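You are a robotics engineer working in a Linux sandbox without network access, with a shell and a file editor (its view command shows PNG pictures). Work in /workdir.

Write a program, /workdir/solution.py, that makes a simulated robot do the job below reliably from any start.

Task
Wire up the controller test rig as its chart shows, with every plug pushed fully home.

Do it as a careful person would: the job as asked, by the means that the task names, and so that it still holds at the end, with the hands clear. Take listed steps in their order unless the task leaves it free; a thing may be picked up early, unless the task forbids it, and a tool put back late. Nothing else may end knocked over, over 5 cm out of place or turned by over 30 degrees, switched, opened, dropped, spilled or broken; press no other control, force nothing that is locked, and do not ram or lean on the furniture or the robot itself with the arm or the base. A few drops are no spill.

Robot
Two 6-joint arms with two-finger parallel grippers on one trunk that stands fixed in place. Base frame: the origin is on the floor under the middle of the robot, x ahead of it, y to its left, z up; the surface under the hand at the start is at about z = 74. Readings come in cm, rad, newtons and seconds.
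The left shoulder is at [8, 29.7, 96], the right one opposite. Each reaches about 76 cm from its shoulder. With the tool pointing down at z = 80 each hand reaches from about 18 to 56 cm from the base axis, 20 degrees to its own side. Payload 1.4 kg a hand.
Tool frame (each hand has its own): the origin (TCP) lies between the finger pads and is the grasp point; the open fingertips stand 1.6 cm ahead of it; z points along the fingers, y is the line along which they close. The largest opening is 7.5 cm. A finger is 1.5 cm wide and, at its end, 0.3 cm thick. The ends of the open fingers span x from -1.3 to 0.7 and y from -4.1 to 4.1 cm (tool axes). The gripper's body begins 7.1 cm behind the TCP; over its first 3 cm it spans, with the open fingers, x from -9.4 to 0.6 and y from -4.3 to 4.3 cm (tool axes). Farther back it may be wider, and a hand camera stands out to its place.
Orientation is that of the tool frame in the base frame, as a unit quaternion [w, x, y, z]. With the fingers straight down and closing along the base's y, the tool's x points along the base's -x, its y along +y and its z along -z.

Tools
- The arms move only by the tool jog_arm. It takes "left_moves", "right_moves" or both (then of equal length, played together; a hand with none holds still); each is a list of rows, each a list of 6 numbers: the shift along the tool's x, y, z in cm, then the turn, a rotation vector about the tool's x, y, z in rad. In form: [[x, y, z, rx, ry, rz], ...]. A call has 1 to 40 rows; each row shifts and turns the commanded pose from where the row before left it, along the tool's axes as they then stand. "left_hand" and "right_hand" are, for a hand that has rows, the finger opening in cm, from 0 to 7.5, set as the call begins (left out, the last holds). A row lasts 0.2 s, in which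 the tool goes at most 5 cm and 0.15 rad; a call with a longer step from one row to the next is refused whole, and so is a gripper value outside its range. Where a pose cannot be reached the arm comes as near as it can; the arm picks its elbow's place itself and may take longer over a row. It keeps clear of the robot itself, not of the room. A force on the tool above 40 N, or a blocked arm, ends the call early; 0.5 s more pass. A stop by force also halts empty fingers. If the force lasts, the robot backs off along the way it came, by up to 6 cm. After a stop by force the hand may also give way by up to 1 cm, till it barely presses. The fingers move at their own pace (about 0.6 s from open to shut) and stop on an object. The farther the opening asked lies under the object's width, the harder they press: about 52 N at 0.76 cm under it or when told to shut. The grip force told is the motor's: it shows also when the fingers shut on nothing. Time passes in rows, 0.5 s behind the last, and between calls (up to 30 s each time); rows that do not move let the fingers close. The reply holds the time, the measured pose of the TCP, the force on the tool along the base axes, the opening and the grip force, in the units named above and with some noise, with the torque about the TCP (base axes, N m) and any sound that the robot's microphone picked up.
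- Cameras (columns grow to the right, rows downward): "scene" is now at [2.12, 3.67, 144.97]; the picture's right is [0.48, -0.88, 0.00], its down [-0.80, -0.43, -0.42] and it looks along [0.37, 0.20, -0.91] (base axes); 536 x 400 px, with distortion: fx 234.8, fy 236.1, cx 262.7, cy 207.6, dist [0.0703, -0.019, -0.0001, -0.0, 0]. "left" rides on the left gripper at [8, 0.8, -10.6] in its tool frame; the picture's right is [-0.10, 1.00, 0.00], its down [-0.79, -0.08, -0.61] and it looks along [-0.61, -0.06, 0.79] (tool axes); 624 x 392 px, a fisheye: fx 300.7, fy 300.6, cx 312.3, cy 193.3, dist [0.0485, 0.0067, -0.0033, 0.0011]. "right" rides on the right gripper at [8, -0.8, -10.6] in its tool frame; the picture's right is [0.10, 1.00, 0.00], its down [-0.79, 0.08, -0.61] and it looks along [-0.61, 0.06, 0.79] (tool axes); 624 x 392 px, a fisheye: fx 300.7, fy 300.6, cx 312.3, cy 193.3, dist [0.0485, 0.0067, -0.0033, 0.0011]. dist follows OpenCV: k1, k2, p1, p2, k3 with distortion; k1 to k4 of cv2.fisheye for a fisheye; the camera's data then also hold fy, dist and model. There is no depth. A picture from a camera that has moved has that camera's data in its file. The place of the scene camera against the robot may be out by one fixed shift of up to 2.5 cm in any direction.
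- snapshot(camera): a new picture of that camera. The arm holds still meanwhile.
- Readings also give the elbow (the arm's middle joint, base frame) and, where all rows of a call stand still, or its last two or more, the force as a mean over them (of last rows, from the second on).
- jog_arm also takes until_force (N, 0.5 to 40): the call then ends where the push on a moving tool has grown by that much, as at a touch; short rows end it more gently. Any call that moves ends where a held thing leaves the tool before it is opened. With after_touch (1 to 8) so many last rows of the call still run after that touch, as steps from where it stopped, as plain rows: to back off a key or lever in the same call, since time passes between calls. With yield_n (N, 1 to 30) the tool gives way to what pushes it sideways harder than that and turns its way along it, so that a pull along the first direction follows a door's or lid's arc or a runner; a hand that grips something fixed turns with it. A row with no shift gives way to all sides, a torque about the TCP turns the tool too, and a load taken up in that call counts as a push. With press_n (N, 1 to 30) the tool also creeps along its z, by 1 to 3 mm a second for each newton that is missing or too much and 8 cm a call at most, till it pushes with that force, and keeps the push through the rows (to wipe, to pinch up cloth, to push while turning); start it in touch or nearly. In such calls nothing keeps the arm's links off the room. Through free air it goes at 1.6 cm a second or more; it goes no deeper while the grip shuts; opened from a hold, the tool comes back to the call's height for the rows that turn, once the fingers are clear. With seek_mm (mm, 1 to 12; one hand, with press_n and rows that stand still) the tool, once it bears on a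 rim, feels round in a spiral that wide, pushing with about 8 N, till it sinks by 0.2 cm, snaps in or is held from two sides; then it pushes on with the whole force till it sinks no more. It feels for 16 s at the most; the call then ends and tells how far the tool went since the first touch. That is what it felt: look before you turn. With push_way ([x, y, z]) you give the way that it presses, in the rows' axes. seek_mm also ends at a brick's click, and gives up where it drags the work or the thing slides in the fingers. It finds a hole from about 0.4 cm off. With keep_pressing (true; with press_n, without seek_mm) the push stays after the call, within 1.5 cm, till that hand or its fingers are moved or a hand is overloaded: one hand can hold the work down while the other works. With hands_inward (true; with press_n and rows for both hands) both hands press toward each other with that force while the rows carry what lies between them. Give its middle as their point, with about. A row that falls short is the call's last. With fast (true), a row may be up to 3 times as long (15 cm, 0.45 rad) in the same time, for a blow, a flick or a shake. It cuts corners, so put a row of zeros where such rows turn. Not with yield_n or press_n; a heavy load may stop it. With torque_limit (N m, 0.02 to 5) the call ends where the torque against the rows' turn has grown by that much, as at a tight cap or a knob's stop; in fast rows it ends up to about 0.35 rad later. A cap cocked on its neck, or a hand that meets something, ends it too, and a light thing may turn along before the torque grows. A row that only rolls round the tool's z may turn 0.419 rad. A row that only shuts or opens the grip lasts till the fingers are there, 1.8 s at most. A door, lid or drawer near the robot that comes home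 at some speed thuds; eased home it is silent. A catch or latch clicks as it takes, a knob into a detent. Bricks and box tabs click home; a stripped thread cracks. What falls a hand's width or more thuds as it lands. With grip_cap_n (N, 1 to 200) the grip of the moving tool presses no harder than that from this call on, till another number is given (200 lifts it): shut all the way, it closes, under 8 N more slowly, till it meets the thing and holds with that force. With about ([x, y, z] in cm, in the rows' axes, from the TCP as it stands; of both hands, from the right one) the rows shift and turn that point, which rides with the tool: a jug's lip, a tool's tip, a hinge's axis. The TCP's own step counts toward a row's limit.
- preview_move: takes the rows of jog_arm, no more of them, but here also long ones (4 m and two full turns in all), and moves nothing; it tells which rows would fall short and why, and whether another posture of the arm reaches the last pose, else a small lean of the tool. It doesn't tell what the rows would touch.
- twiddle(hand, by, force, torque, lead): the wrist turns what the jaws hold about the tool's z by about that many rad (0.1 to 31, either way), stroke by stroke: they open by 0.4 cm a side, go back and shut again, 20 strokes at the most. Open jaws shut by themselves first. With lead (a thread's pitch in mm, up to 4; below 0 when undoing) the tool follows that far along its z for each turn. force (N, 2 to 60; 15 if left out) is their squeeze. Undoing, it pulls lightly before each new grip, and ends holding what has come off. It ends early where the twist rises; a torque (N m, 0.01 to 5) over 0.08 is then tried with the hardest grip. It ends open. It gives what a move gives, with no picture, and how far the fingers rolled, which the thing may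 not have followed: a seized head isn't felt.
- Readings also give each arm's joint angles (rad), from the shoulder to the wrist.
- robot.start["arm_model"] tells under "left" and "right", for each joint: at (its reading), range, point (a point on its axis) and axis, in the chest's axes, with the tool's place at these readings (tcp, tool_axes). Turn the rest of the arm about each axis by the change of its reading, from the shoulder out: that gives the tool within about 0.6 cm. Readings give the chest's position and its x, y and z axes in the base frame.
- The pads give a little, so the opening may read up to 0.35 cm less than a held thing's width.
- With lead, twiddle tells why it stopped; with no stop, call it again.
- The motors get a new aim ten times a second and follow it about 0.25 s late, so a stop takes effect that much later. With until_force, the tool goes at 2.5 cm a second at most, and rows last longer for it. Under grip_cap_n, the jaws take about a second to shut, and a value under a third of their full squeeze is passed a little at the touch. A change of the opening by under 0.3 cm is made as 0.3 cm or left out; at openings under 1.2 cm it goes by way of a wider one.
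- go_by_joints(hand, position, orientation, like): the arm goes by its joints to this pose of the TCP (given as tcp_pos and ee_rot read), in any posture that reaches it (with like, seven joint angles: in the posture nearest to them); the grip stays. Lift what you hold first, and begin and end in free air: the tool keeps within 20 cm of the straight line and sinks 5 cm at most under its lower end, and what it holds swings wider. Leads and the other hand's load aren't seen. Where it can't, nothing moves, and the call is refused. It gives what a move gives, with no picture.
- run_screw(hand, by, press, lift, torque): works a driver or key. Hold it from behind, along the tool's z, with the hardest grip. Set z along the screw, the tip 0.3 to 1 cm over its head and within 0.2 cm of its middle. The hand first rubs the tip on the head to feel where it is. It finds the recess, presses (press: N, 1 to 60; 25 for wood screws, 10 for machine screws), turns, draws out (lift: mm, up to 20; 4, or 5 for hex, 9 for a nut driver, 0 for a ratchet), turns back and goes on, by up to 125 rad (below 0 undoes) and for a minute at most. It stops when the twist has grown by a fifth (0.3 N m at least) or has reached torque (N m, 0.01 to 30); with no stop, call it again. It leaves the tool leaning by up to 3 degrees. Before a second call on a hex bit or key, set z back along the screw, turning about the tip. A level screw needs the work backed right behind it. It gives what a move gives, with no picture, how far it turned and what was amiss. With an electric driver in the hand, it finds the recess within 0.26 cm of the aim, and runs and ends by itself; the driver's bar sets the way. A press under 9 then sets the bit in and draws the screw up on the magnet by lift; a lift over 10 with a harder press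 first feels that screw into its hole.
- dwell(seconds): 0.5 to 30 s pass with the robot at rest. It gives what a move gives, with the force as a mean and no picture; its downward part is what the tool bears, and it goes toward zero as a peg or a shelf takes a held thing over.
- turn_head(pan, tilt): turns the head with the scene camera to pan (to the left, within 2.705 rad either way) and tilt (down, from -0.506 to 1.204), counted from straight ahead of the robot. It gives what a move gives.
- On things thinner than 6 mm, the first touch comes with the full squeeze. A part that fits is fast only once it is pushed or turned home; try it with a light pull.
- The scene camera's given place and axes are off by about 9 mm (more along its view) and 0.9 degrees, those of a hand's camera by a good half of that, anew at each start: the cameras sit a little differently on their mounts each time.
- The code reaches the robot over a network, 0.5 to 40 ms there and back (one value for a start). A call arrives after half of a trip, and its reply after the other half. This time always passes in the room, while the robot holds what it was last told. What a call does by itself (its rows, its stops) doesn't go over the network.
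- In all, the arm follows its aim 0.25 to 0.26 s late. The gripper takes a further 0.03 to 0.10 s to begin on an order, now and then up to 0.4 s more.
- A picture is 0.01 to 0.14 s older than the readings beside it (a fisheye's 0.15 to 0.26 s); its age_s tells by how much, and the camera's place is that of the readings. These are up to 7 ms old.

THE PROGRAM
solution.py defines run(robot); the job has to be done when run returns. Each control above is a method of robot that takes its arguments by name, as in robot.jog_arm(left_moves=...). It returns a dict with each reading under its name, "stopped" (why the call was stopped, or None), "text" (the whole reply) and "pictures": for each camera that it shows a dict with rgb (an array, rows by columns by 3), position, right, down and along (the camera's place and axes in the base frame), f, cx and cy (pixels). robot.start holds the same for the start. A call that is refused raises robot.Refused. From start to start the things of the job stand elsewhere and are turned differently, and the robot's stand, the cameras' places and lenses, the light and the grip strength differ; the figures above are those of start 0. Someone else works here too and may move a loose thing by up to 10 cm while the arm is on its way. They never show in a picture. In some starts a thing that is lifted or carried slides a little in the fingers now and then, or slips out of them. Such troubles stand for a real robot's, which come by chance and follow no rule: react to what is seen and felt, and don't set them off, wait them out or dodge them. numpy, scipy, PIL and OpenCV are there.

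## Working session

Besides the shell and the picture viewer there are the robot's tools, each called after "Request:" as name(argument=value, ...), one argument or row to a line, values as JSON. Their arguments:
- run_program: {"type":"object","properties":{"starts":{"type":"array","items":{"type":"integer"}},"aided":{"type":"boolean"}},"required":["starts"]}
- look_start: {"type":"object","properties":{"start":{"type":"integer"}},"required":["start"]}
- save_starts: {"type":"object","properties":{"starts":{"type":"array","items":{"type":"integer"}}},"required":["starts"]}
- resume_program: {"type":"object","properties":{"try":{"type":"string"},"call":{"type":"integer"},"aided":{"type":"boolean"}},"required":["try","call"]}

Start 0 reads:
clock: 0.0
left_tcp_pos: [30.7, 24.8, 102.75]
left_ee_rot: [0.003, 0.005, 1.0, -0.004]
left_ft_force: [-1.1, -0.1, 0.3]
left_wrist_torque: [0.0, 0.01, 0.02]
left_finger_gap: 7.5
left_grip_force: 0.1
left_joint angles: [0.175, 0.098, 0.0, 1.531, 1.504, 1.562, 0.164]
left_elbow: [10.5, 29.2, 122.28]
right_tcp_pos: [27.19, -1.45, 98.16]
right_ee_rot: [-0.001, -0.004, 1.0, 0.004]
right_ft_force: [0.5, -0.1, -0.4]
right_wrist_torque: [-0.02, 0.03, -0.01]
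right_finger_gap: 7.5
right_grip_force: 0.1
right_joint angles: [0.836, 0.435, 0.0, 1.288, 1.414, 1.564, 0.827]
right_elbow: [14.82, -20.31, 119.89]
chest position: [-0.0, 0.02, 96.0]
chest axes: [[1.0, -0.0004, 0.0], [0.0004, 1.0, 0.0], [0.0, 0.0, 1.0]]
head pan, tilt: [0.499, 1.134]
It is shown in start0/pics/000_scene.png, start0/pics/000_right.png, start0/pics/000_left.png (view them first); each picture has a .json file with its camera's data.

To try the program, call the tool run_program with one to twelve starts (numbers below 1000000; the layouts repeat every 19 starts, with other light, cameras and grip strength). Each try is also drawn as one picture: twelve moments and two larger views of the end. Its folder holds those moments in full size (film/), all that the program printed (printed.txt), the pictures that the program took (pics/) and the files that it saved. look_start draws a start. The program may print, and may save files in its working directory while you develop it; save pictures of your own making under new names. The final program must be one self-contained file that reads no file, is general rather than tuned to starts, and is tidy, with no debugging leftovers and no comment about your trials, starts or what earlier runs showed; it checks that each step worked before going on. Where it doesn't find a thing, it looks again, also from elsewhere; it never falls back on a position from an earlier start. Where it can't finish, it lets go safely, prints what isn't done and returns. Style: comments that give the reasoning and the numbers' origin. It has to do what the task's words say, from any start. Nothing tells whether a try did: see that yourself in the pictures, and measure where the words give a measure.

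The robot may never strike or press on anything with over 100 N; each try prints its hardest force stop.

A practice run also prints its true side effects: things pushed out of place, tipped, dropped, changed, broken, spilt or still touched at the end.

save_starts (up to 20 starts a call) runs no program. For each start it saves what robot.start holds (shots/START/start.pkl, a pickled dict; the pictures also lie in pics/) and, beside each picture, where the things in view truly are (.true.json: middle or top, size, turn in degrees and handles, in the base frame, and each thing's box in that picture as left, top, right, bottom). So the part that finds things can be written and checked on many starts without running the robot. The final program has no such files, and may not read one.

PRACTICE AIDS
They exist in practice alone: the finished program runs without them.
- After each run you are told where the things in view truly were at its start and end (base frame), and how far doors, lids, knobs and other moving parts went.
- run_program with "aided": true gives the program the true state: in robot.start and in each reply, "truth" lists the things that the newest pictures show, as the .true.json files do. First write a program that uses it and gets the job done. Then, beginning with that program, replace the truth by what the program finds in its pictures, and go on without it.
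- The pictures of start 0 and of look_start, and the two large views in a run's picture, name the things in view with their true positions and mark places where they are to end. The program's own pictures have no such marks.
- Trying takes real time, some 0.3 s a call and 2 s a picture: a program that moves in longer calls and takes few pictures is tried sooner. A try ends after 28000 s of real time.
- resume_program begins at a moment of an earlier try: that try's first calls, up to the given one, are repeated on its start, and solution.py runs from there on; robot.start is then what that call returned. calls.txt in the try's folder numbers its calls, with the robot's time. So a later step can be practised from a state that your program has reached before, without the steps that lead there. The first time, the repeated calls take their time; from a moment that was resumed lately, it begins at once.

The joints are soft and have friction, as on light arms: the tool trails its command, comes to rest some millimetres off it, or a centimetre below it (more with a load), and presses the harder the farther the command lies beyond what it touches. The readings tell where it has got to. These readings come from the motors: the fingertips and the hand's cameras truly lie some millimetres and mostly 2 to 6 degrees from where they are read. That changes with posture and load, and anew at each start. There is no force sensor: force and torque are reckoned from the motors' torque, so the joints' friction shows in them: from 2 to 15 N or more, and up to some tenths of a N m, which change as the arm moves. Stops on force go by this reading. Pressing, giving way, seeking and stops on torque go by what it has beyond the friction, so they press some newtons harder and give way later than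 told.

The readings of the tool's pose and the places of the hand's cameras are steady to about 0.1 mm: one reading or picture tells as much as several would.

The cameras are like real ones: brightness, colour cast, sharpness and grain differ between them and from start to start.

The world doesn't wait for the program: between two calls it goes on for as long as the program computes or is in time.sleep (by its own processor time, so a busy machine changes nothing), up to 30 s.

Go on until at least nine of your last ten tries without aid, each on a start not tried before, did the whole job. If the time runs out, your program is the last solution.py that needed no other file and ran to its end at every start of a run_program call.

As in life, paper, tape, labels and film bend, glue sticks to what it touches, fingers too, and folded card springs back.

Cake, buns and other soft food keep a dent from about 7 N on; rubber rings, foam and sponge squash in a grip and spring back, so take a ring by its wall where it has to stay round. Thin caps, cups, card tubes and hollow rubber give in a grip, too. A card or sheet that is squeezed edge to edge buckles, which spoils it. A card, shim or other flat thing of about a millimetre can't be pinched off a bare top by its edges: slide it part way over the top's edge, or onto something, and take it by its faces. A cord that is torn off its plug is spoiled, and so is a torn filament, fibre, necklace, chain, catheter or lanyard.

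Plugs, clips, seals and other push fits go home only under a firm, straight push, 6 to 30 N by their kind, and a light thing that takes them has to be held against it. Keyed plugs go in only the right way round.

```bash
cd /workdir; ls -laR . | head -50; cat start0/pics/*.json; nproc; free -g; python3 -c "import cv2, scipy, numpy; print(cv2.__version__, scipy.__version__, numpy.__version__)"
```

```text
.:
total 16
drwxr-xr-x  4 agent agent 4096 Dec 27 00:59 .
drwxr-xr-x 22 root  root  4096 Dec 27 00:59 ..
drwxr-xr-x  2 agent agent 4096 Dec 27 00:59 pics
drwxr-xr-x  3 agent agent 4096 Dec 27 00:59 start0

./pics:
total 8
drwxr-xr-x 2 agent agent 4096 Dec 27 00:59 .
drwxr-xr-x 4 agent agent 4096 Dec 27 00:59 ..

./start0:
total 12
drwxr-xr-x 3 agent agent 4096 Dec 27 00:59 .
drwxr-xr-x 4 agent agent 4096 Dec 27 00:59 ..
drwxr-xr-x 2 agent agent 4096 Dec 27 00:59 pics

./start0/pics:
total 952
drwxr-xr-x 2 agent agent   4096 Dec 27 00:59 .
drwxr-xr-x 3 agent agent   4096 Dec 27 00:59 ..
-rw-r--r-- 1 agent agent    272 Jan  1  1970 000_left.json
-rw-r--r-- 1 agent agent 301199 Jan  1  1970 000_left.png
-rw-r--r-- 1 agent agent    270 Jan  1  1970 000_right.json
-rw-r--r-- 1 agent agent 330856 Jan  1  1970 000_right.png
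-rw-r--r-- 1 agent agent    269 Jan  1  1970 000_scene.json
-rw-r--r-- 1 agent agent 317462 Jan  1  1970 000_scene.png
{"position": [22.74, 25.69, 113.4], "right": [0.1084, 0.9941, -0.0082], "down": [0.782, -0.0801, 0.6181], "along": [0.6137, -0.0734, -0.7861], "f": 300.7, "cx": 312.3, "cy": 193.3, "fy": 300.6, "dist": [0.0485, 0.0067, -0.0033, 0.0011], "model": "fisheye", "age_s": 0.203}{"position": [19.24, -2.51, 108.72], "right": [-0.106, 0.9944, 0.0096], "down": [0.7864, 0.078, 0.6128], "along": [0.6085, 0.0726, -0.7903], "f": 300.7, "cx": 312.3, "cy": 193.3, "fy": 300.6, "dist": [0.0485, 0.0067, -0.0033, 0.0011], "model": "fisheye", "age_s": 0.225}{"position": [2.12, 3.67, 144.97], "right": [0.4787, -0.878, 0.0], "down": [-0.7958, -0.4338, -0.4224], "along": [0.3709, 0.2022, -0.9064], "f": 234.8, "cx": 262.7, "cy": 207.6, "fy": 236.1, "dist": [0.0703, -0.019, -0.0001, -0.0, 0], "model": "radial", "age_s": 0.046}2
               total        used        free      shared  buff/cache   available
Mem:               3           0           3           0           0           3
Swap:              0           0           0
4.12.0 1.16.1 2.3.5
```

View /workdir/start0/pics/000_scene.png

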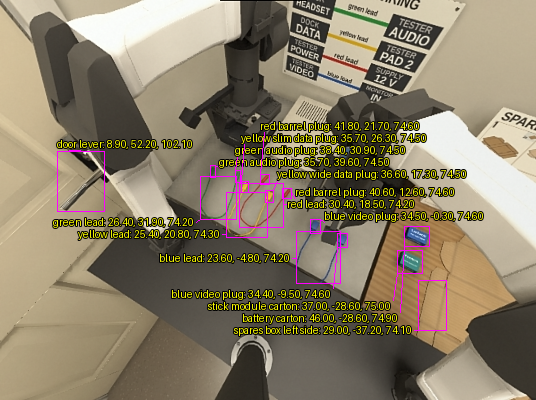

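View /workdir/start0/pics/000_right.png

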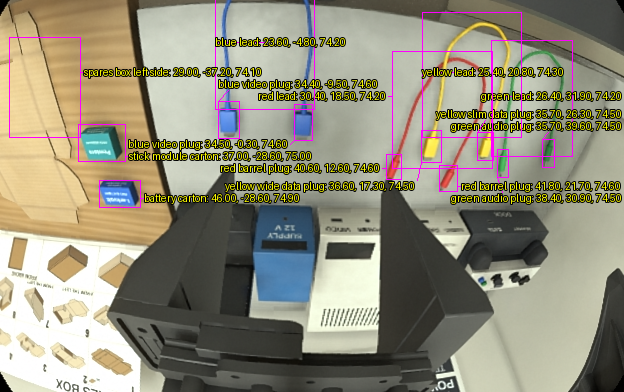

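View /workdir/start0/pics/000_left.png

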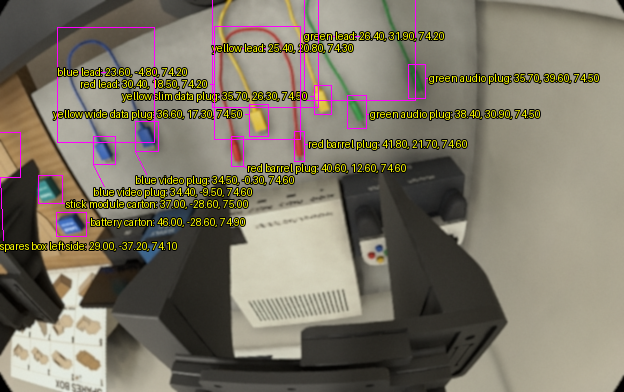

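Request:
save_starts(
  starts=[0,1,2,3,4,5,6,7,8,9,10,11,12,13,14,15,16,17,18],
)

```text
shots/0: start.pkl, pics/000_scene.true.json, pics/000_right.true.json, pics/000_left.true.json
shots/1: start.pkl, pics/000_scene.true.json, pics/000_right.true.json, pics/000_left.true.json
shots/2: start.pkl, pics/000_scene.true.json, pics/000_right.true.json, pics/000_left.true.json
shots/3: start.pkl, pics/000_scene.true.json, pics/000_right.true.json, pics/000_left.true.json
shots/4: start.pkl, pics/000_scene.true.json, pics/000_right.true.json, pics/000_left.true.json
shots/5: start.pkl, pics/000_scene.true.json, pics/000_right.true.json, pics/000_left.true.json
shots/6: start.pkl, pics/000_scene.true.json, pics/000_right.true.json, pics/000_left.true.json
shots/7: start.pkl, pics/000_scene.true.json, pics/000_right.true.json, pics/000_left.true.json
shots/8: start.pkl, pics/000_scene.true.json, pics/000_right.true.json, pics/000_left.true.json
shots/9: start.pkl, pics/000_scene.true.json, pics/000_right.true.json, pics/000_left.true.json
shots/10: start.pkl, pics/000_scene.true.json, pics/000_right.true.json, pics/000_left.true.json
shots/11: start.pkl, pics/000_scene.true.json, pics/000_right.true.json, pics/000_left.true.json
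shots/12: start.pkl, pics/000_scene.true.json, pics/000_right.true.json, pics/000_left.true.json
shots/13: start.pkl, pics/000_scene.true.json, pics/000_right.true.json, pics/000_left.true.json
shots/14: start.pkl, pics/000_scene.true.json, pics/000_right.true.json, pics/000_left.true.json
shots/15: start.pkl, pics/000_scene.true.json, pics/000_right.true.json, pics/000_left.true.json
shots/16: start.pkl, pics/000_scene.true.json, pics/000_right.true.json, pics/000_left.true.json
shots/17: start.pkl, pics/000_scene.true.json, pics/000_right.true.json, pics/000_left.true.json
shots/18: start.pkl, pics/000_scene.true.json, pics/000_right.true.json, pics/000_left.true.json
```

Request:
look_start(
  start=1,
)

```text
clock: 0.0
left_tcp_pos: [29.43, 32.69, 102.16]
left_ee_rot: [0.003, 0.004, 1.0, -0.004]
left_ft_force: [-0.1, -0.8, 1.1]
left_wrist_torque: [-0.01, 0.0, 0.0]
left_finger_gap: 7.49
left_grip_force: 0.0
left_joint angles: [-0.101, 0.033, 0.0, 1.627, 1.477, 1.562, -0.11]
left_elbow: [8.89, 30.31, 122.4]
right_tcp_pos: [27.16, 2.32, 98.22]
right_ee_rot: [-0.001, -0.004, 1.0, 0.005]
right_ft_force: [-0.8, -1.1, -0.9]
right_wrist_torque: [0.0, 0.01, 0.03]
right_finger_gap: 7.49
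right_grip_force: 0.1
right_joint angles: [0.899, 0.569, 0.0, 1.084, 1.484, 1.564, 0.89]
right_elbow: [16.11, -17.31, 118.2]
chest position: [-0.01, -0.01, 96.02]
chest axes: [[1.0, -0.0004, 0.0], [0.0004, 1.0, 0.0], [0.0, 0.0, 1.0]]
head pan, tilt: [0.538, 1.14]
pictures: runs/002_start1/pics/000_scene.png, runs/002_start1/pics/000_right.png, runs/002_start1/pics/000_left.png
```

```bash
cd /workdir; ls -R shots/0 runs; cat shots/0/pics/000_scene.true.json; echo; cat shots/0/pics/000_left.true.json; echo; python3 -c "
import pickle
d=pickle.load(open('shots/0/start.pkl','rb'))
for k,v in d.items():
    if k=='pictures':
        for c,p in v.items(): print(c,{a:(b if a!='rgb' else b.shape) for a,b in p.items()})
    else: print(k,repr(v))
"; pip list 2>/dev/null
```

```text
runs:
002_start1

runs/002_start1:
pics

runs/002_start1/pics:
000_left.json
000_left.png
000_right.json
000_right.png
000_scene.json
000_scene.png

shots/0:
pics
start.pkl

shots/0/pics:
000_left.json
000_left.png
000_left.true.json
000_right.json
000_right.png
000_right.true.json
000_scene.json
000_scene.png
000_scene.true.json
{"time_s": 0.0, "things": [{"name": "green lead", "centre": [26.4, 31.9, 74.2], "corners": [[22.3, 27.3, 74.2], [35.6, 30.0, 74.5], [32.9, 38.8, 74.5], [21.4, 34.4, 74.2]], "top_z": 74.5, "box": [200, 176, 236, 219]}, {"name": "green audio plug", "centre": [35.7, 39.6, 74.5], "size": [1.1, 1.1, 4.2], "yaw": -73.0, "tilt": 90, "foot_top_z": [74.0, 75.1], "box": [210, 165, 215, 177]}, {"name": "green audio plug", "centre": [38.4, 30.9, 74.5], "size": [1.1, 1.1, 4.2], "yaw": -73.0, "tilt": 90, "foot_top_z": [74.0, 75.1], "box": [235, 170, 240, 182]}, {"name": "yellow lead", "centre": [25.4, 20.8, 74.3], "corners": [[21.2, 16.9, 74.5], [33.9, 17.1, 74.5], [33.2, 26.0, 74.5], [19.6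, 23.0, 74.2]], "top_z": 74.6, "box": [226, 192, 267, 237]}, {"name": "yellow slim data plug", "centre": [35.7, 26.3, 74.5], "size": [1.4, 1.0, 3.4], "yaw": -83.0, "tilt": 90, "foot_top_z": [74.0, 75.0], "box": [241, 181, 248, 192]}, {"name": "yellow wide data plug", "centre": [36.6, 17.3, 74.5], "size": [1.7, 1.1, 3.7], "yaw": -87.0, "tilt": 90, "foot_top_z": [74.0, 75.1], "box": [265, 190, 273, 202]}, {"name": "red lead", "centre": [30.4, 18.5, 74.2], "corners": [[37.9, 12.9, 74.6], [39.1, 22.0, 74.6], [25.7, 22.2, 74.2], [24.4, 16.5, 74.2]], "top_z": 74.6, "box": [239, 183, 283, 227]}, {"name": "red barrel plug", "centre": [41.8, 21.7, 74.6], "size": [1.2, 1.2, 3.8], "yaw": -97.0, "tilt": 90, "foot_top_z": [74.0, 75.2], "box": [260, 174, 269, 184]}, {"name": "red barrel plug", "centre": [40.6, 12.6, 74.6], "size": [1.2, 1.2, 3.8], "yaw": -96.0, "tilt": 90, "foot_top_z": [74.0, 75.2], "box": [282, 188, 291, 198]}, {"name": "blue lead", "centre": [23.6, -4.8, 74.2], "corners": [[18.1, -7.9, 74.2], [31.7, -9.5, 74.6], [31.8, -0.3, 74.6], [18.5, -1.7, 74.2]], "top_z": 74.6, "box": [296, 231, 340, 283]}, {"name": "blue video plug", "centre": [34.5, -0.3, 74.6], "size": [2.1, 1.2, 3.7], "yaw": -91.0, "tilt": 90, "foot_top_z": [74.0, 75.2], "box": [310, 219, 320, 233]}, {"name": "blue video plug", "centre": [34.4, -9.5, 74.6], "size": [2.1, 1.2, 3.7], "yaw": -91.0, "tilt": 90, "foot_top_z": [74.0, 75.2], "box": [337, 233, 347, 247]}, {"name": "door lever", "centre": [8.9, 52.2, 102.1], "handles": [[5.8, 44.4, 102.2]], "moves": "turns", "axis": [0.0, -1.0, 0.0], "pivot": [12.8, 50.2, 102.0], "now": -0.0, "shut_open": [0.0, 40.0], "box": [57, 151, 104, 211]}, {"name": "stick module carton", "centre": [37.0, -28.6, 75.0], "size": [5.0, 4.2, 2.0], "yaw": -90.0, "tilt": 0, "foot_top_z":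 [74.0, 76.0], "box": [397, 250, 422, 273]}, {"name": "battery carton", "centre": [46.0, -28.6, 74.9], "size": [5.6, 3.6, 1.8], "yaw": -90.0, "tilt": 0, "foot_top_z": [74.0, 75.8], "box": [404, 226, 429, 246]}, {"name": "spares box left side", "centre": [29.0, -37.2, 74.1], "moves": "turns", "axis": [1.0, 0.0, 0.0], "pivot": [29.0, -39.4, 74.1], "now": 0.0, "shut_open": [90.0, 0.0], "box": [418, 280, 446, 330]}]}
{"time_s": 0.0, "things": [{"name": "green lead", "centre": [26.4, 31.9, 74.2], "corners": [[22.3, 27.3, 74.2], [35.6, 30.0, 74.5], [32.9, 38.8, 74.5], [21.4, 34.4, 74.2]], "top_z": 74.5, "box": [304, -26, 415, 100]}, {"name": "green audio plug", "centre": [35.7, 39.6, 74.5], "size": [1.1, 1.1, 4.2], "yaw": -73.0, "tilt": 90, "foot_top_z": [74.0, 75.1], "box": [408, 64, 425, 98]}, {"name": "green audio plug", "centre": [38.4, 30.9, 74.5], "size": [1.1, 1.1, 4.2], "yaw": -73.0, "tilt": 90, "foot_top_z": [74.0, 75.1], "box": [347, 95, 366, 128]}, {"name": "yellow lead", "centre": [25.4, 20.8, 74.3], "corners": [[21.2, 16.9, 74.5], [33.9, 17.1, 74.5], [33.2, 26.0, 74.5], [19.6, 23.0, 74.2]], "top_z": 74.6, "box": [212, -19, 318, 107]}, {"name": "yellow slim data plug", "centre": [35.7, 26.3, 74.5], "size": [1.4, 1.0, 3.4], "yaw": -83.0, "tilt": 90, "foot_top_z": [74.0, 75.0], "box": [314, 85, 331, 114]}, {"name": "yellow wide data plug", "centre": [36.6, 17.3, 74.5], "size": [1.7, 1.1, 3.7], "yaw": -87.0, "tilt": 90, "foot_top_z": [74.0, 75.1], "box": [249, 104, 268, 136]}, {"name": "red lead", "centre": [30.4, 18.5, 74.2], "corners": [[37.9, 12.9, 74.6], [39.1, 22.0, 74.6], [25.7, 22.2, 74.2], [24.4, 16.5, 74.2]], "top_z": 74.6, "box": [214, 26, 300, 139]}, {"name": "red barrel plug", "centre": [41.8, 21.7, 74.6], "size": [1.2, 1.2, 3.8], "yaw": -97.0, "tilt": 90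, "foot_top_z": [74.0, 75.2], "box": [294, 131, 304, 161]}, {"name": "red barrel plug", "centre": [40.6, 12.6, 74.6], "size": [1.2, 1.2, 3.8], "yaw": -96.0, "tilt": 90, "foot_top_z": [74.0, 75.2], "box": [231, 136, 243, 166]}, {"name": "blue lead", "centre": [23.6, -4.8, 74.2], "corners": [[18.1, -7.9, 74.2], [31.7, -9.5, 74.6], [31.8, -0.3, 74.6], [18.5, -1.7, 74.2]], "top_z": 74.6, "box": [57, 27, 154, 142]}, {"name": "blue video plug", "centre": [34.5, -0.3, 74.6], "size": [2.1, 1.2, 3.7], "yaw": -91.0, "tilt": 90, "foot_top_z": [74.0, 75.2], "box": [135, 121, 158, 151]}, {"name": "blue video plug", "centre": [34.4, -9.5, 74.6], "size": [2.1, 1.2, 3.7], "yaw": -91.0, "tilt": 90, "foot_top_z": [74.0, 75.2], "box": [93, 136, 115, 164]}, {"name": "door lever", "centre": [8.9, 52.2, 102.1], "handles": [[5.8, 44.4, 102.2]], "moves": "turns", "axis": [0.0, -1.0, 0.0], "pivot": [12.8, 50.2, 102.0], "now": -0.0, "shut_open": [0.0, 40.0]}, {"name": "stick module carton", "centre": [37.0, -28.6, 75.0], "size": [5.0, 4.2, 2.0], "yaw": -90.0, "tilt": 0, "foot_top_z": [74.0, 76.0], "box": [38, 175, 62, 203]}, {"name": "battery carton", "centre": [46.0, -28.6, 74.9], "size": [5.6, 3.6, 1.8], "yaw": -90.0, "tilt": 0, "foot_top_z": [74.0, 75.8], "box": [56, 212, 86, 236]}, {"name": "spares box left side", "centre": [29.0, -37.2, 74.1], "moves": "turns", "axis": [1.0, 0.0, 0.0], "pivot": [29.0, -39.4, 74.1], "now": 0.0, "shut_open": [90.0, 0.0], "box": [-14, 132, 20, 177]}]}
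stopped None
text 'clock: 0.0\nleft_tcp_pos: [30.7, 24.8, 102.75]\nleft_ee_rot: [0.003, 0.005, 1.0, -0.004]\nleft_ft_force: [-1.1, -0.1, 0.3]\nleft_wrist_torque: [0.0, 0.01, 0.02]\nleft_finger_gap: 7.5\nleft_grip_force: 0.1\nleft_joint angles: [0.175, 0.098, 0.0, 1.531, 1.504, 1.562, 0.164]\nleft_elbow: [10.5, 29.2, 122.28]\nright_tcp_pos: [27.19, -1.45, 98.16]\nright_ee_rot: [-0.001, -0.004, 1.0, 0.004]\nright_ft_force: [0.5, -0.1, -0.4]\nright_wrist_torque: [-0.02, 0.03, -0.01]\nright_finger_gap: 7.5\nright_grip_force: 0.1\nright_joint angles: [0.836, 0.435, 0.0, 1.288, 1.414, 1.564, 0.827]\nright_elbow: [14.82, -20.31, 119.89]\nchest position: [-0.0, 0.02, 96.0]\nchest axes: [[1.0, -0.0004, 0.0], [0.0004, 1.0, 0.0], [0.0, 0.0, 1.0]]\nhead pan, tilt: [0.499, 1.134]'
clock 0.0
left_tcp_pos [30.7, 24.8, 102.75]
left_ee_rot [0.003, 0.005, 1.0, -0.004]
left_ft_force [-1.1, -0.1, 0.3]
left_wrist_torque [0.0, 0.01, 0.02]
left_finger_gap 7.5
left_grip_force 0.1
left_joint angles [0.175, 0.098, 0.0, 1.531, 1.504, 1.562, 0.164]
left_elbow [10.5, 29.2, 122.28]
right_tcp_pos [27.19, -1.45, 98.16]
right_ee_rot [-0.001, -0.004, 1.0, 0.004]
right_ft_force [0.5, -0.1, -0.4]
right_wrist_torque [-0.02, 0.03, -0.01]
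right_finger_gap 7.5
right_grip_force 0.1
right_joint angles [0.836, 0.435, 0.0, 1.288, 1.414, 1.564, 0.827]
right_elbow [14.82, -20.31, 119.89]
chest position [-0.0, 0.02, 96.0]
chest axes [[1.0, -0.0004, 0.0], [0.0004, 1.0, 0.0], [0.0, 0.0, 1.0]]
head pan, tilt [0.499, 1.134]
scene {'position': array([  2.12,   3.67, 144.97]), 'right': array([ 0.4787, -0.878 ,  0.    ]), 'down': array([-0.7958, -0.4338, -0.4224]), 'along': array([ 0.3709,  0.2022, -0.9064]), 'f': 234.8, 'cx': 262.7, 'cy': 207.6, 'fy': 236.1, 'dist': array([ 0.0703, -0.019 , -0.0001, -0.    ,  0.    ]), 'model': 'radial', 'age_s': 0.046, 'rgb': (400, 536, 3)}
right {'position': array([ 19.24,  -2.51, 108.72]), 'right': array([-0.106 ,  0.9944,  0.0096]), 'down': array([0.7864, 0.078 , 0.6128]), 'along': array([ 0.6085,  0.0726, -0.7903]), 'f': 300.7, 'cx': 312.3, 'cy': 193.3, 'fy': 300.6, 'dist': array([ 0.0485,  0.0067, -0.0033,  0.0011]), 'model': 'fisheye', 'age_s': 0.225, 'rgb': (392, 624, 3)}
left {'position': array([ 22.74,  25.69, 113.4 ]), 'right': array([ 0.1084,  0.9941, -0.0082]), 'down': array([ 0.782 , -0.0801,  0.6181]), 'along': array([ 0.6137, -0.0734, -0.7861]), 'f': 300.7, 'cx': 312.3, 'cy': 193.3, 'fy': 300.6, 'dist': array([ 0.0485,  0.0067, -0.0033,  0.0011]), 'model': 'fisheye', 'age_s': 0.203, 'rgb': (392, 624, 3)}
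arm_model {'left': {'at': [0.17383, 0.09844, 0.0, 1.53118, 1.50517, 1.56259, 0.16371], 'range': [[-2.58309, 3.01942], [-1.53589, 2.05949], [0.0, 0.0], [0.03491, 3.05433], [-1.53589, 1.53589], [0.03491, 3.10669], [-2.05949, 2.05949]], 'point': [[6.0, 30.0, -4.09], [7.97, 29.65, 0.0], [7.97, 29.65, 0.0], [10.53, 29.2, 26.27], [34.96, 24.91, 30.82], [38.9, 24.22, 23.45], [35.03, 24.87, 19.89]], 'axis': [[0.0, 0.0, -1.0], [0.1729, 0.9849, 0.0], [0.0, 0.0, 0.0], [0.1729, 0.9849, 0.0], [0.1729, 0.9849, 0.0], [0.9849, -0.1729, 0.0068], [-0.0053, 0.0092, 0.9999]], 'slides': [False, False, False, False, False, False, False], 'tcp': [30.7, 24.8, 6.77], 'tool_axes': [[-0.9999, 0.0101, -0.0054], [0.0102, 0.9999, -0.0091], [0.0053, -0.0092, -0.9999]]}, 'right': {'at': [0.83671, 0.43441, 0.0, 1.28805, 1.41319, 1.56329, 0.82711], 'range': [[-2.58309, 3.01942], [-1.53589, 2.05949], [0.0, 0.0], [0.03491, 3.05433], [-1.53589, 1.53589], [0.03491, 3.10669], [-2.05949, 2.05949]], 'point': [[6.0, -30.0, -4.09], [7.34, -28.51, 0.0], [7.34, -28.51, 0.0], [14.78, -20.27, 23.95], [31.61, -1.61, 26.18], [34.29, 1.35, 18.81], [31.64, -1.55, 15.25]], 'axis': [[0.0, 0.0, 1.0], [-0.7424, 0.67, 0.0], [0.0, 0.0, 0.0], [-0.7424, 0.67, 0.0], [-0.7424, 0.67, 0.0], [-0.6699, -0.7424, -0.0061], [-0.0016, 0.0096, -1.0]], 'slides': [False, False, False, False, False, False, False], 'tcp': [27.22, -1.46, 2.16], 'tool_axes': [[-1.0, -0.0096, 0.0015], [-0.0096, 0.9999, 0.0096], [-0.0016, 0.0096, -1.0]]}}
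```

View /workdir/runs/002_start1/pics/000_scene.png

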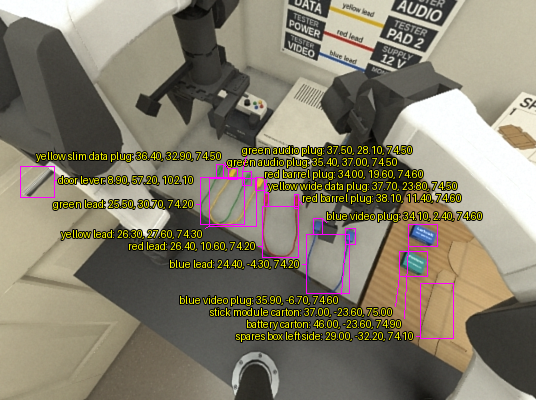

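```bash
cd /workdir; mkdir -p v; cat > mont.py <<'E'
import sys,cv2,numpy as np
def mont(files,out,cols=3,s=1.0,crop=None,label=True):
    ims=[]
    for f in files:
        im=cv2.imread(f) if isinstance(f,str) else f
        if crop: im=im[crop[1]:crop[3],crop[0]:crop[2]]
        im=cv2.resize(im,None,fx=s,fy=s,interpolation=cv2.INTER_CUBIC)
        if label and isinstance(f,str): cv2.putText(im,f[-28:],(3,14),0,0.45,(255,0,255),1)
        ims.append(im)
    h=max(i.shape[0] for i in ims);w=max(i.shape[1] for i in ims)
    rows=(len(ims)+cols-1)//cols
    M=np.zeros((rows*h,cols*w,3),np.uint8)
    for k,i in enumerate(ims):
        M[k//cols*h:k//cols*h+i.shape[0],k%cols*w:k%cols*w+i.shape[1]]=i
    cv2.imwrite(out,M)
if __name__=='__main__':
    mont(sys.argv[4:],sys.argv[1],int(sys.argv[2]),float(sys.argv[3]))
E
python3 -c "
from mont import *
mont([f'shots/{i}/pics/000_scene.png' for i in range(0,9)],'v/a.png',3,1.1)
mont([f'shots/{i}/pics/000_scene.png' for i in range(9,19)],'v/b.png',4,0.9)
mont([f'shots/0/pics/000_scene.png'],'v/c.png',1,3)
"
```

```text
(no output)
```

View /workdir/v/a.png

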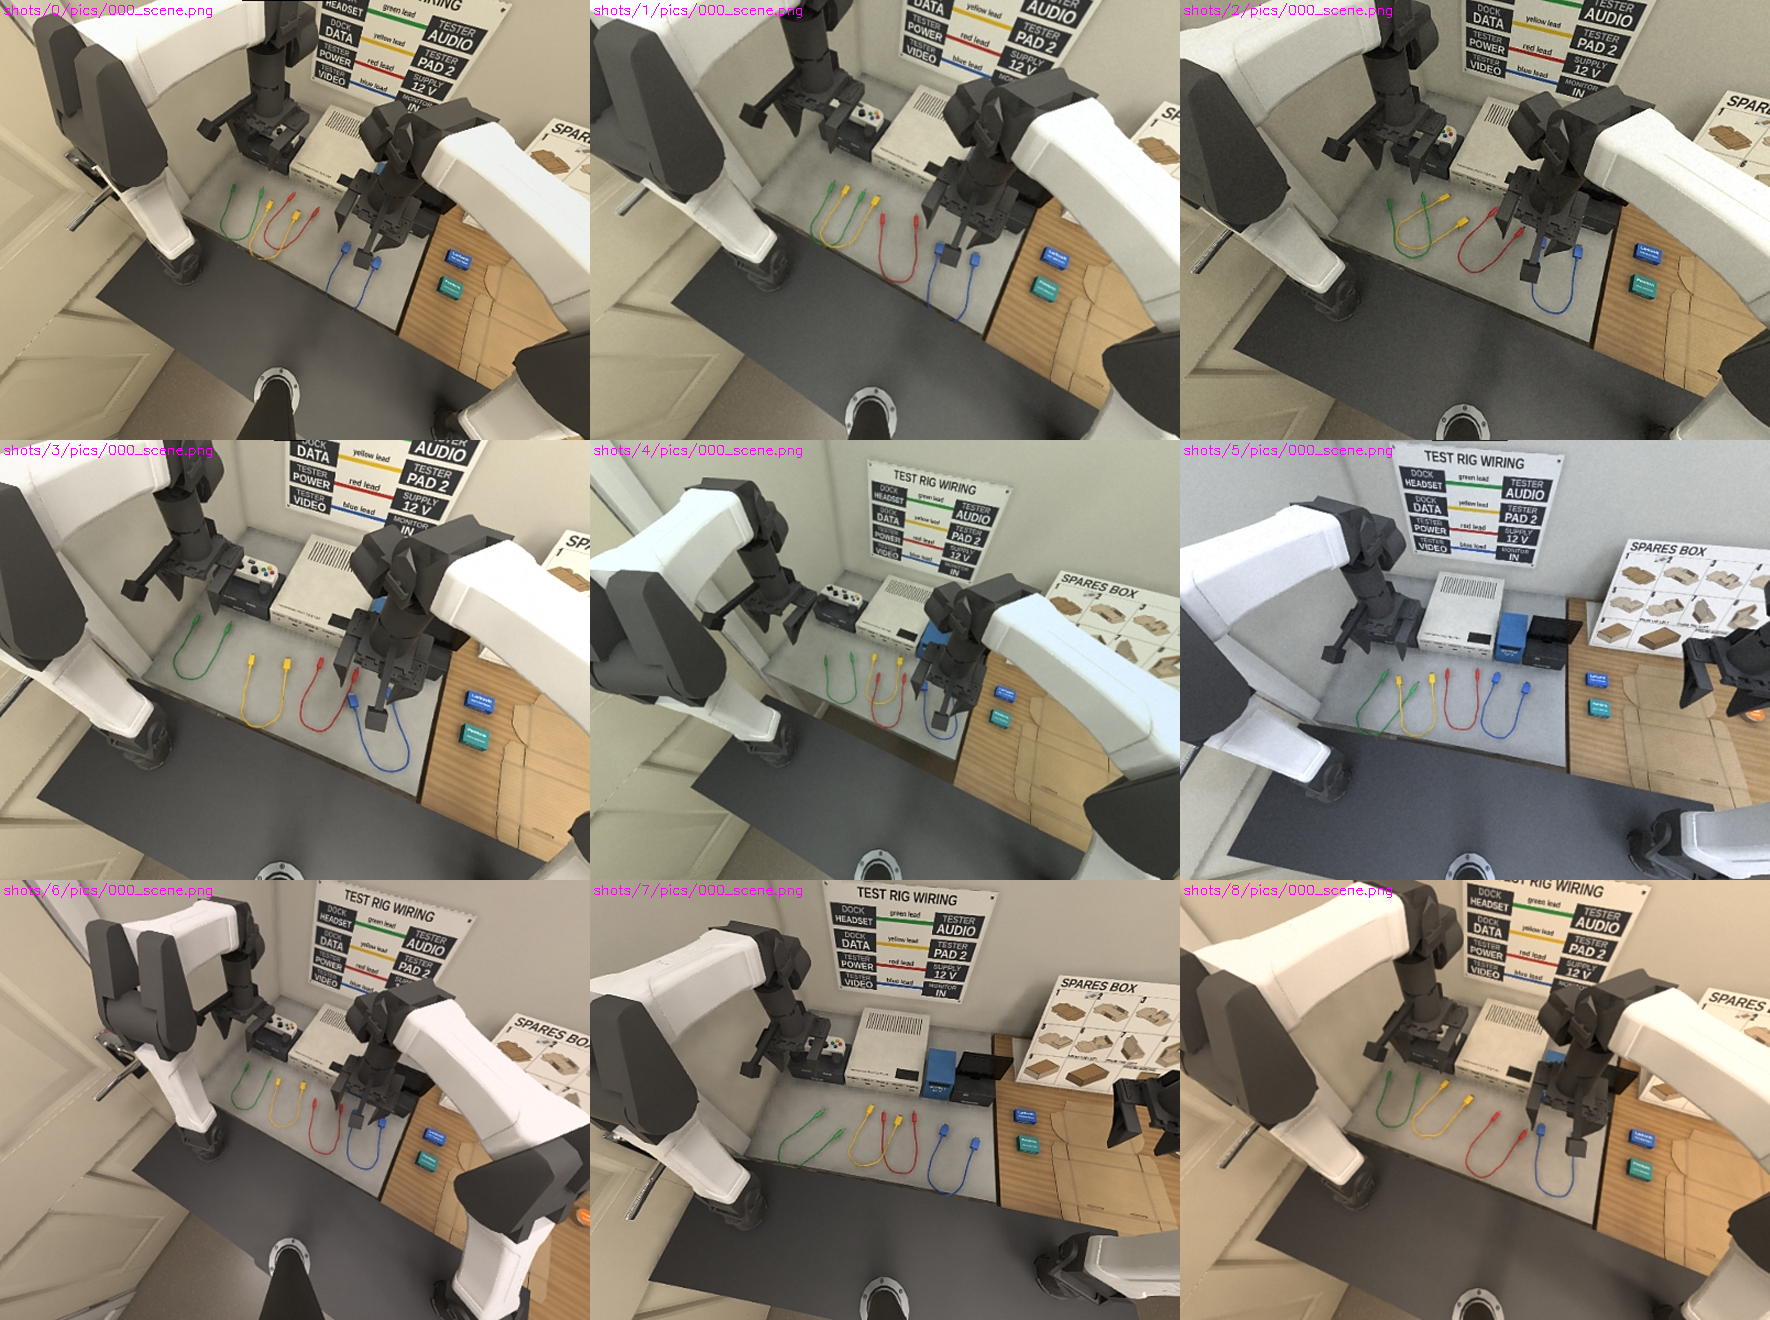

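View /workdir/v/b.png

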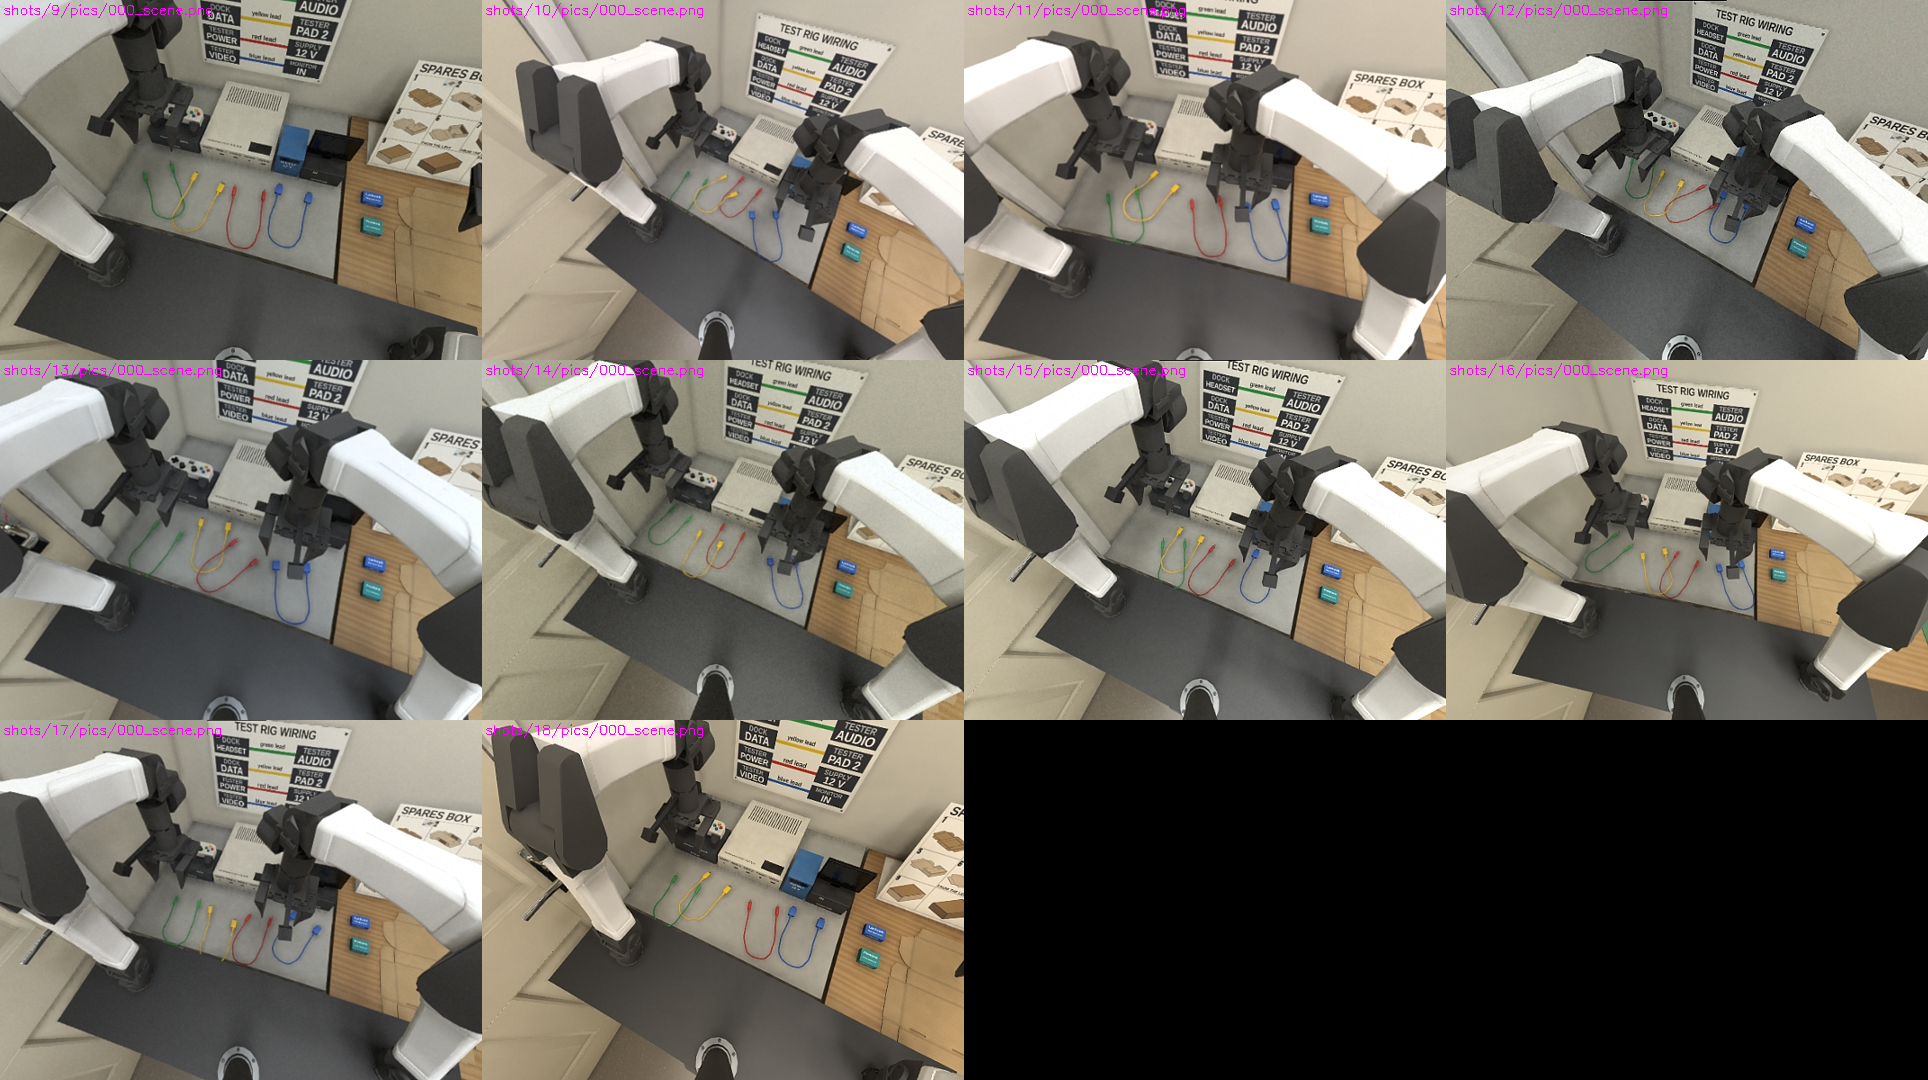

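```bash
cd /workdir; python3 -c "
import json,pickle
for i in range(19):
    T={}
    for c in ['scene','left','right']:
        for t in json.load(open(f'shots/{i}/pics/000_{c}.true.json'))['things']:
            T[(t['name'],tuple(t['centre']))]=t
    d=pickle.load(open(f'shots/{i}/start.pkl','rb'))
    print(i,d['left_tcp_pos'],d['right_tcp_pos'],d['chest position'],d['pictures']['scene']['rgb'].shape,d['pictures']['left']['rgb'].shape,d['pictures']['left']['f'],d['pictures']['left']['model'],d['pictures']['scene']['f'])
    print('   ',' | '.join(f\"{t['name'].split()[0][0]}{t['name'].split()[1][0]} {t['centre'][0]},{t['centre'][1]},{t['centre'][2]} {t['yaw']:.0f}\" for t in T.values() if 'plug' in t['name']))
    print('   ',[(t['name'],t['centre'],t.get('yaw')) for t in T.values() if 'plug' not in t['name'] and 'lead' not in t['name'] and 'spares' not in t['name'] and 'stick' not in t['name']])
"
python3 -c "
from mont import *
mont([f'shots/{i}/pics/000_left.png' for i in [3,5,7,9,11,18]]+[f'shots/{i}/pics/000_right.png' for i in [3,4,8]],'v/a.png',3,1.0)
"
```

```text
0 [30.7, 24.8, 102.75] [27.19, -1.45, 98.16] [-0.0, 0.02, 96.0] (400, 536, 3) (392, 624, 3) 300.7 fisheye 234.8
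    ga 35.7,39.6,74.5 -73 | ga 38.4,30.9,74.5 -73 | ys 35.7,26.3,74.5 -83 | yw 36.6,17.3,74.5 -87 | rb 41.8,21.7,74.6 -97 | rb 40.6,12.6,74.6 -96 | bv 34.5,-0.3,74.6 -91 | bv 34.4,-9.5,74.6 -91
    [('door lever', [8.9, 52.2, 102.1], None), ('battery carton', [46.0, -28.6, 74.9], -90.0)]
1 [29.43, 32.69, 102.16] [27.16, 2.32, 98.22] [-0.01, -0.01, 96.02] (400, 536, 3) (392, 624, 3) 300.7 fisheye 255.8
    ga 35.4,37.0,74.5 -79 | ga 37.5,28.1,74.5 -83 | ys 36.4,32.9,74.5 -85 | yw 37.7,23.8,74.5 -87 | rb 34.0,19.6,74.6 -64 | rb 38.1,11.4,74.6 -64 | bv 34.1,2.4,74.6 -79 | bv 35.9,-6.7,74.6 -79
    [('door lever', [8.9, 57.2, 102.1], None), ('battery carton', [46.0, -23.6, 74.9], -90.0)]
2 [29.0, 26.88, 101.47] [27.24, -0.99, 98.17] [0.0, -0.01, 95.98] (400, 536, 3) (392, 624, 3) 300.7 fisheye 267.0
    ga 34.9,39.0,74.5 -52 | ga 40.0,31.1,74.6 -55 | ys 42.3,25.2,74.5 -125 | yw 37.1,17.5,74.5 -119 | rb 43.3,11.1,74.6 -109 | rb 40.2,2.4,74.6 -109 | bv 39.6,-3.6,74.6 -85 | bv 40.4,-12.8,74.6 -85
    [('door lever', [8.9, 52.2, 102.1], None), ('battery carton', [46.0, -28.6, 74.9], -90.0)]
3 [31.55, 32.73, 98.1] [27.37, -2.05, 98.13] [0.0, 0.01, 95.99] (400, 536, 3) (392, 624, 3) 300.7 fisheye 277.6
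    ga 41.0,45.1,74.5 -85 | ga 41.9,36.0,74.5 -85 | ys 35.3,25.8,74.5 -75 | yw 37.9,17.0,74.5 -75 | rb 41.7,9.2,74.6 -88 | rb 42.0,0.0,74.6 -88 | bv 35.0,-1.4,74.6 -58 | bv 39.9,-9.2,74.6 -58
    [('door lever', [8.9, 52.2, 102.1], None), ('battery carton', [46.0, -28.6, 74.9], -90.0)]
4 [26.2, 39.6, 102.14] [27.23, 1.57, 98.21] [-0.01, 0.01, 95.98] (400, 536, 3) (392, 624, 3) 300.7 fisheye 212.1
    ga 37.9,40.6,74.5 -54 | ga 43.2,33.1,74.5 -55 | ys 46.4,25.5,74.5 -76 | yw 48.8,16.6,74.5 -75 | rb 39.7,20.8,74.6 -75 | rb 43.3,12.6,74.6 -75 | bv 43.3,5.5,74.6 -69 | bv 46.6,-3.1,74.6 -69
    [('door lever', [13.9, 62.2, 102.1], None)]
5 [30.95, 24.91, 98.11] [30.4, -37.94, 97.79] [-0.01, 0.0, 96.0] (400, 536, 3) (392, 624, 3) 300.7 fisheye 232.1
    ga 36.9,33.9,74.5 -104 | ga 34.4,23.8,74.5 -107 | ys 35.7,29.3,74.5 -66 | yw 38.2,19.7,74.5 -74 | rb 40.7,15.4,74.6 -80 | rb 42.2,6.4,74.6 -80 | bv 41.9,0.3,74.6 -102 | bv 40.0,-8.7,74.6 -102
    []
6 [31.45, 37.9, 98.11] [27.48, 3.61, 98.12] [-0.01, -0.02, 96.01] (400, 536, 3) (392, 624, 3) 300.7 fisheye 205.5
    ga 39.3,43.9,74.5 -79 | ga 41.0,34.9,74.5 -79 | ys 39.1,30.2,74.5 -71 | yw 42.2,21.5,74.5 -71 | rb 38.1,14.6,74.6 -71 | rb 41.2,5.9,74.6 -71 | bv 40.9,0.9,74.6 -77 | bv 42.9,-8.0,74.6 -77
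    [('door lever', [8.9, 57.2, 102.1], None), ('battery carton', [46.0, -23.6, 74.9], -90.0)]
7 [34.61, 26.6, 98.11] [29.13, -40.79, 97.94] [0.01, 0.0, 96.0] (400, 536, 3) (392, 624, 3) 300.7 fisheye 240.0
    ga 36.7,26.4,74.5 -125 | ga 31.4,18.9,74.5 -125 | ys 40.7,11.8,74.5 -104 | yw 38.4,2.8,74.5 -103 | rb 39.0,7.4,74.6 -83 | rb 40.5,-1.7,74.6 -81 | bv 37.6,-10.9,74.6 -106 | bv 35.1,-19.7,74.6 -106
    []
8 [30.85, 24.88, 101.87] [27.41, -2.05, 98.14] [-0.0, -0.01, 96.01] (400, 536, 3) (392, 624, 3) 300.7 fisheye 245.9
    ga 41.0,45.5,74.5 -77 | ga 43.1,36.6,74.5 -77 | ys 43.7,27.9,74.5 -107 | yw 41.2,19.0,74.5 -107 | rb 39.1,9.8,74.6 -107 | rb 36.3,1.0,74.6 -107 | bv 39.5,-3.2,74.6 -83 | bv 40.6,-12.3,74.6 -83
    [('door lever', [8.9, 52.2, 102.1], None), ('battery carton', [46.0, -28.6, 74.9], -90.0)]
9 [29.47, 26.31, 102.84] [30.4, -37.95, 97.9] [-0.01, 0.02, 96.0] (400, 536, 3) (392, 624, 3) 300.7 fisheye 275.9
    ga 34.9,40.9,74.5 -51 | ga 40.7,34.2,74.5 -54 | ys 39.0,25.5,74.5 -95 | yw 37.4,16.2,74.5 -99 | rb 37.8,11.9,74.6 -84 | rb 38.6,2.8,74.6 -84 | bv 42.0,-1.4,74.6 -93 | bv 41.5,-10.6,74.6 -93
    []
10 [30.71, 32.5, 98.07] [27.1, -3.06, 98.19] [0.01, -0.01, 96.0] (400, 536, 3) (392, 624, 3) 300.7 fisheye 204.2
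    ga 34.2,39.0,74.5 -85 | ga 35.0,29.9,74.5 -85 | ys 40.8,24.0,74.5 -123 | yw 35.9,16.3,74.5 -123 | rb 44.1,17.0,74.6 -101 | rb 42.3,8.0,74.6 -101 | bv 31.9,6.2,74.6 -58 | bv 36.8,-1.6,74.6 -58
    [('door lever', [8.9, 52.2, 102.1], None), ('battery carton', [46.0, -28.6, 74.9], -90.0)]
11 [28.95, 26.81, 98.07] [27.4, -1.06, 98.13] [-0.0, -0.0, 96.0] (400, 536, 3) (392, 624, 3) 300.7 fisheye 273.0
    ga 32.4,37.7,74.5 -61 | ga 36.9,29.7,74.5 -61 | ys 44.0,25.7,74.5 -115 | yw 40.2,17.3,74.5 -115 | rb 35.9,10.6,74.6 -71 | rb 38.9,1.9,74.6 -71 | bv 38.6,-6.7,74.6 -71 | bv 41.6,-15.3,74.6 -71
    [('door lever', [8.9, 52.2, 102.1], None), ('battery carton', [46.0, -28.6, 74.9], -90.0)]
12 [23.18, 32.28, 98.06] [27.13, 4.14, 98.2] [0.0, 0.01, 96.01] (400, 536, 3) (392, 624, 3) 300.7 fisheye 234.9
    ga 38.9,49.5,74.5 -63 | ga 43.0,41.3,74.5 -63 | ys 39.4,35.0,74.5 -80 | yw 39.2,26.1,74.5 -82 | rb 42.0,18.3,74.6 -121 | rb 37.1,10.8,74.6 -121 | bv 43.2,9.8,74.6 -87 | bv 43.6,0.6,74.6 -87
    [('battery carton', [46.0, -18.6, 74.9], -90.0)]
13 [26.43, 29.31, 98.08] [27.39, -1.44, 98.16] [0.0, -0.01, 96.01] (400, 536, 3) (392, 624, 3) 300.7 fisheye 275.6
    ga 36.8,40.3,74.5 -98 | ga 35.5,31.2,74.5 -98 | ys 42.2,26.8,74.5 -80 | yw 43.9,17.8,74.5 -80 | rb 38.9,13.9,74.6 -118 | rb 34.6,5.6,74.6 -120 | bv 36.0,-0.9,74.6 -75 | bv 38.3,-9.8,74.6 -75
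    [('door lever', [8.9, 52.2, 102.1], None), ('battery carton', [46.0, -28.6, 74.9], -90.0)]
14 [30.42, 33.38, 100.6] [27.36, -2.3, 98.14] [0.01, -0.0, 96.0] (400, 536, 3) (392, 624, 3) 300.7 fisheye 220.4
    ga 43.5,42.3,74.5 -103 | ga 41.5,33.4,74.5 -103 | ys 36.9,26.3,74.5 -90 | yw 35.8,16.8,74.6 -89 | rb 43.7,19.2,74.6 -94 | rb 43.1,10.0,74.6 -94 | bv 37.1,-3.1,74.6 -64 | bv 41.1,-11.4,74.6 -64
    [('door lever', [8.9, 52.2, 102.1], None), ('battery carton', [46.0, -28.6, 74.9], -90.0)]
15 [29.22, 26.71, 103.35] [27.27, -2.65, 98.12] [-0.01, 0.01, 95.98] (400, 536, 3) (392, 624, 3) 300.7 fisheye 234.1
    ga 33.2,31.2,74.5 -68 | ga 36.4,23.4,74.6 -66 | ys 40.9,27.5,74.5 -94 | yw 40.6,18.3,74.5 -92 | rb 38.5,12.9,74.6 -105 | rb 36.1,4.0,74.6 -105 | bv 42.8,-2.8,74.6 -97 | bv 41.6,-11.9,74.6 -97
    [('door lever', [8.9, 52.2, 102.1], None), ('battery carton', [46.0, -28.6, 74.9], -90.0)]
16 [29.21, 26.65, 98.08] [27.28, -3.06, 98.12] [0.0, -0.01, 96.01] (400, 536, 3) (392, 624, 3) 300.7 fisheye 208.5
    ga 42.1,39.6,74.5 -122 | ga 37.3,31.8,74.5 -122 | ys 34.5,25.2,74.5 -65 | yw 38.5,16.9,74.5 -64 | rb 38.2,11.5,74.6 -109 | rb 35.8,2.6,74.6 -107 | bv 35.7,-6.1,74.6 -67 | bv 39.3,-14.6,74.6 -67
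    [('door lever', [8.9, 52.2, 102.1], None), ('battery carton', [46.0, -28.6, 74.9], -90.0)]
17 [29.29, 29.9, 98.08] [27.44, -0.92, 98.14] [-0.01, -0.03, 95.99] (400, 536, 3) (392, 624, 3) 300.7 fisheye 232.8
    ga 36.4,37.6,74.5 -84 | ga 37.3,28.5,74.5 -84 | ys 35.8,23.5,74.5 -75 | yw 32.9,13.2,74.5 -83 | rb 36.8,8.8,74.6 -105 | rb 37.8,0.9,74.6 -96 | bv 42.5,-6.7,74.6 -112 | bv 39.2,-15.2,74.6 -112
    [('door lever', [8.9, 52.2, 102.1], None), ('battery carton', [46.0, -28.6, 74.9], -90.0)]
18 [34.38, 28.75, 98.16] [30.42, -37.91, 97.94] [-0.0, 0.01, 95.98] (400, 536, 3) (392, 624, 3) 300.7 fisheye 258.8
    ga 36.2,37.3,74.5 -89 | ga 35.8,27.7,74.5 -91 | ys 42.0,27.7,74.5 -106 | yw 40.0,18.5,74.5 -103 | rb 38.1,9.2,74.6 -75 | rb 40.4,0.3,74.6 -75 | bv 42.1,-4.3,74.6 -90 | bv 42.1,-13.5,74.6 -90
    []
```

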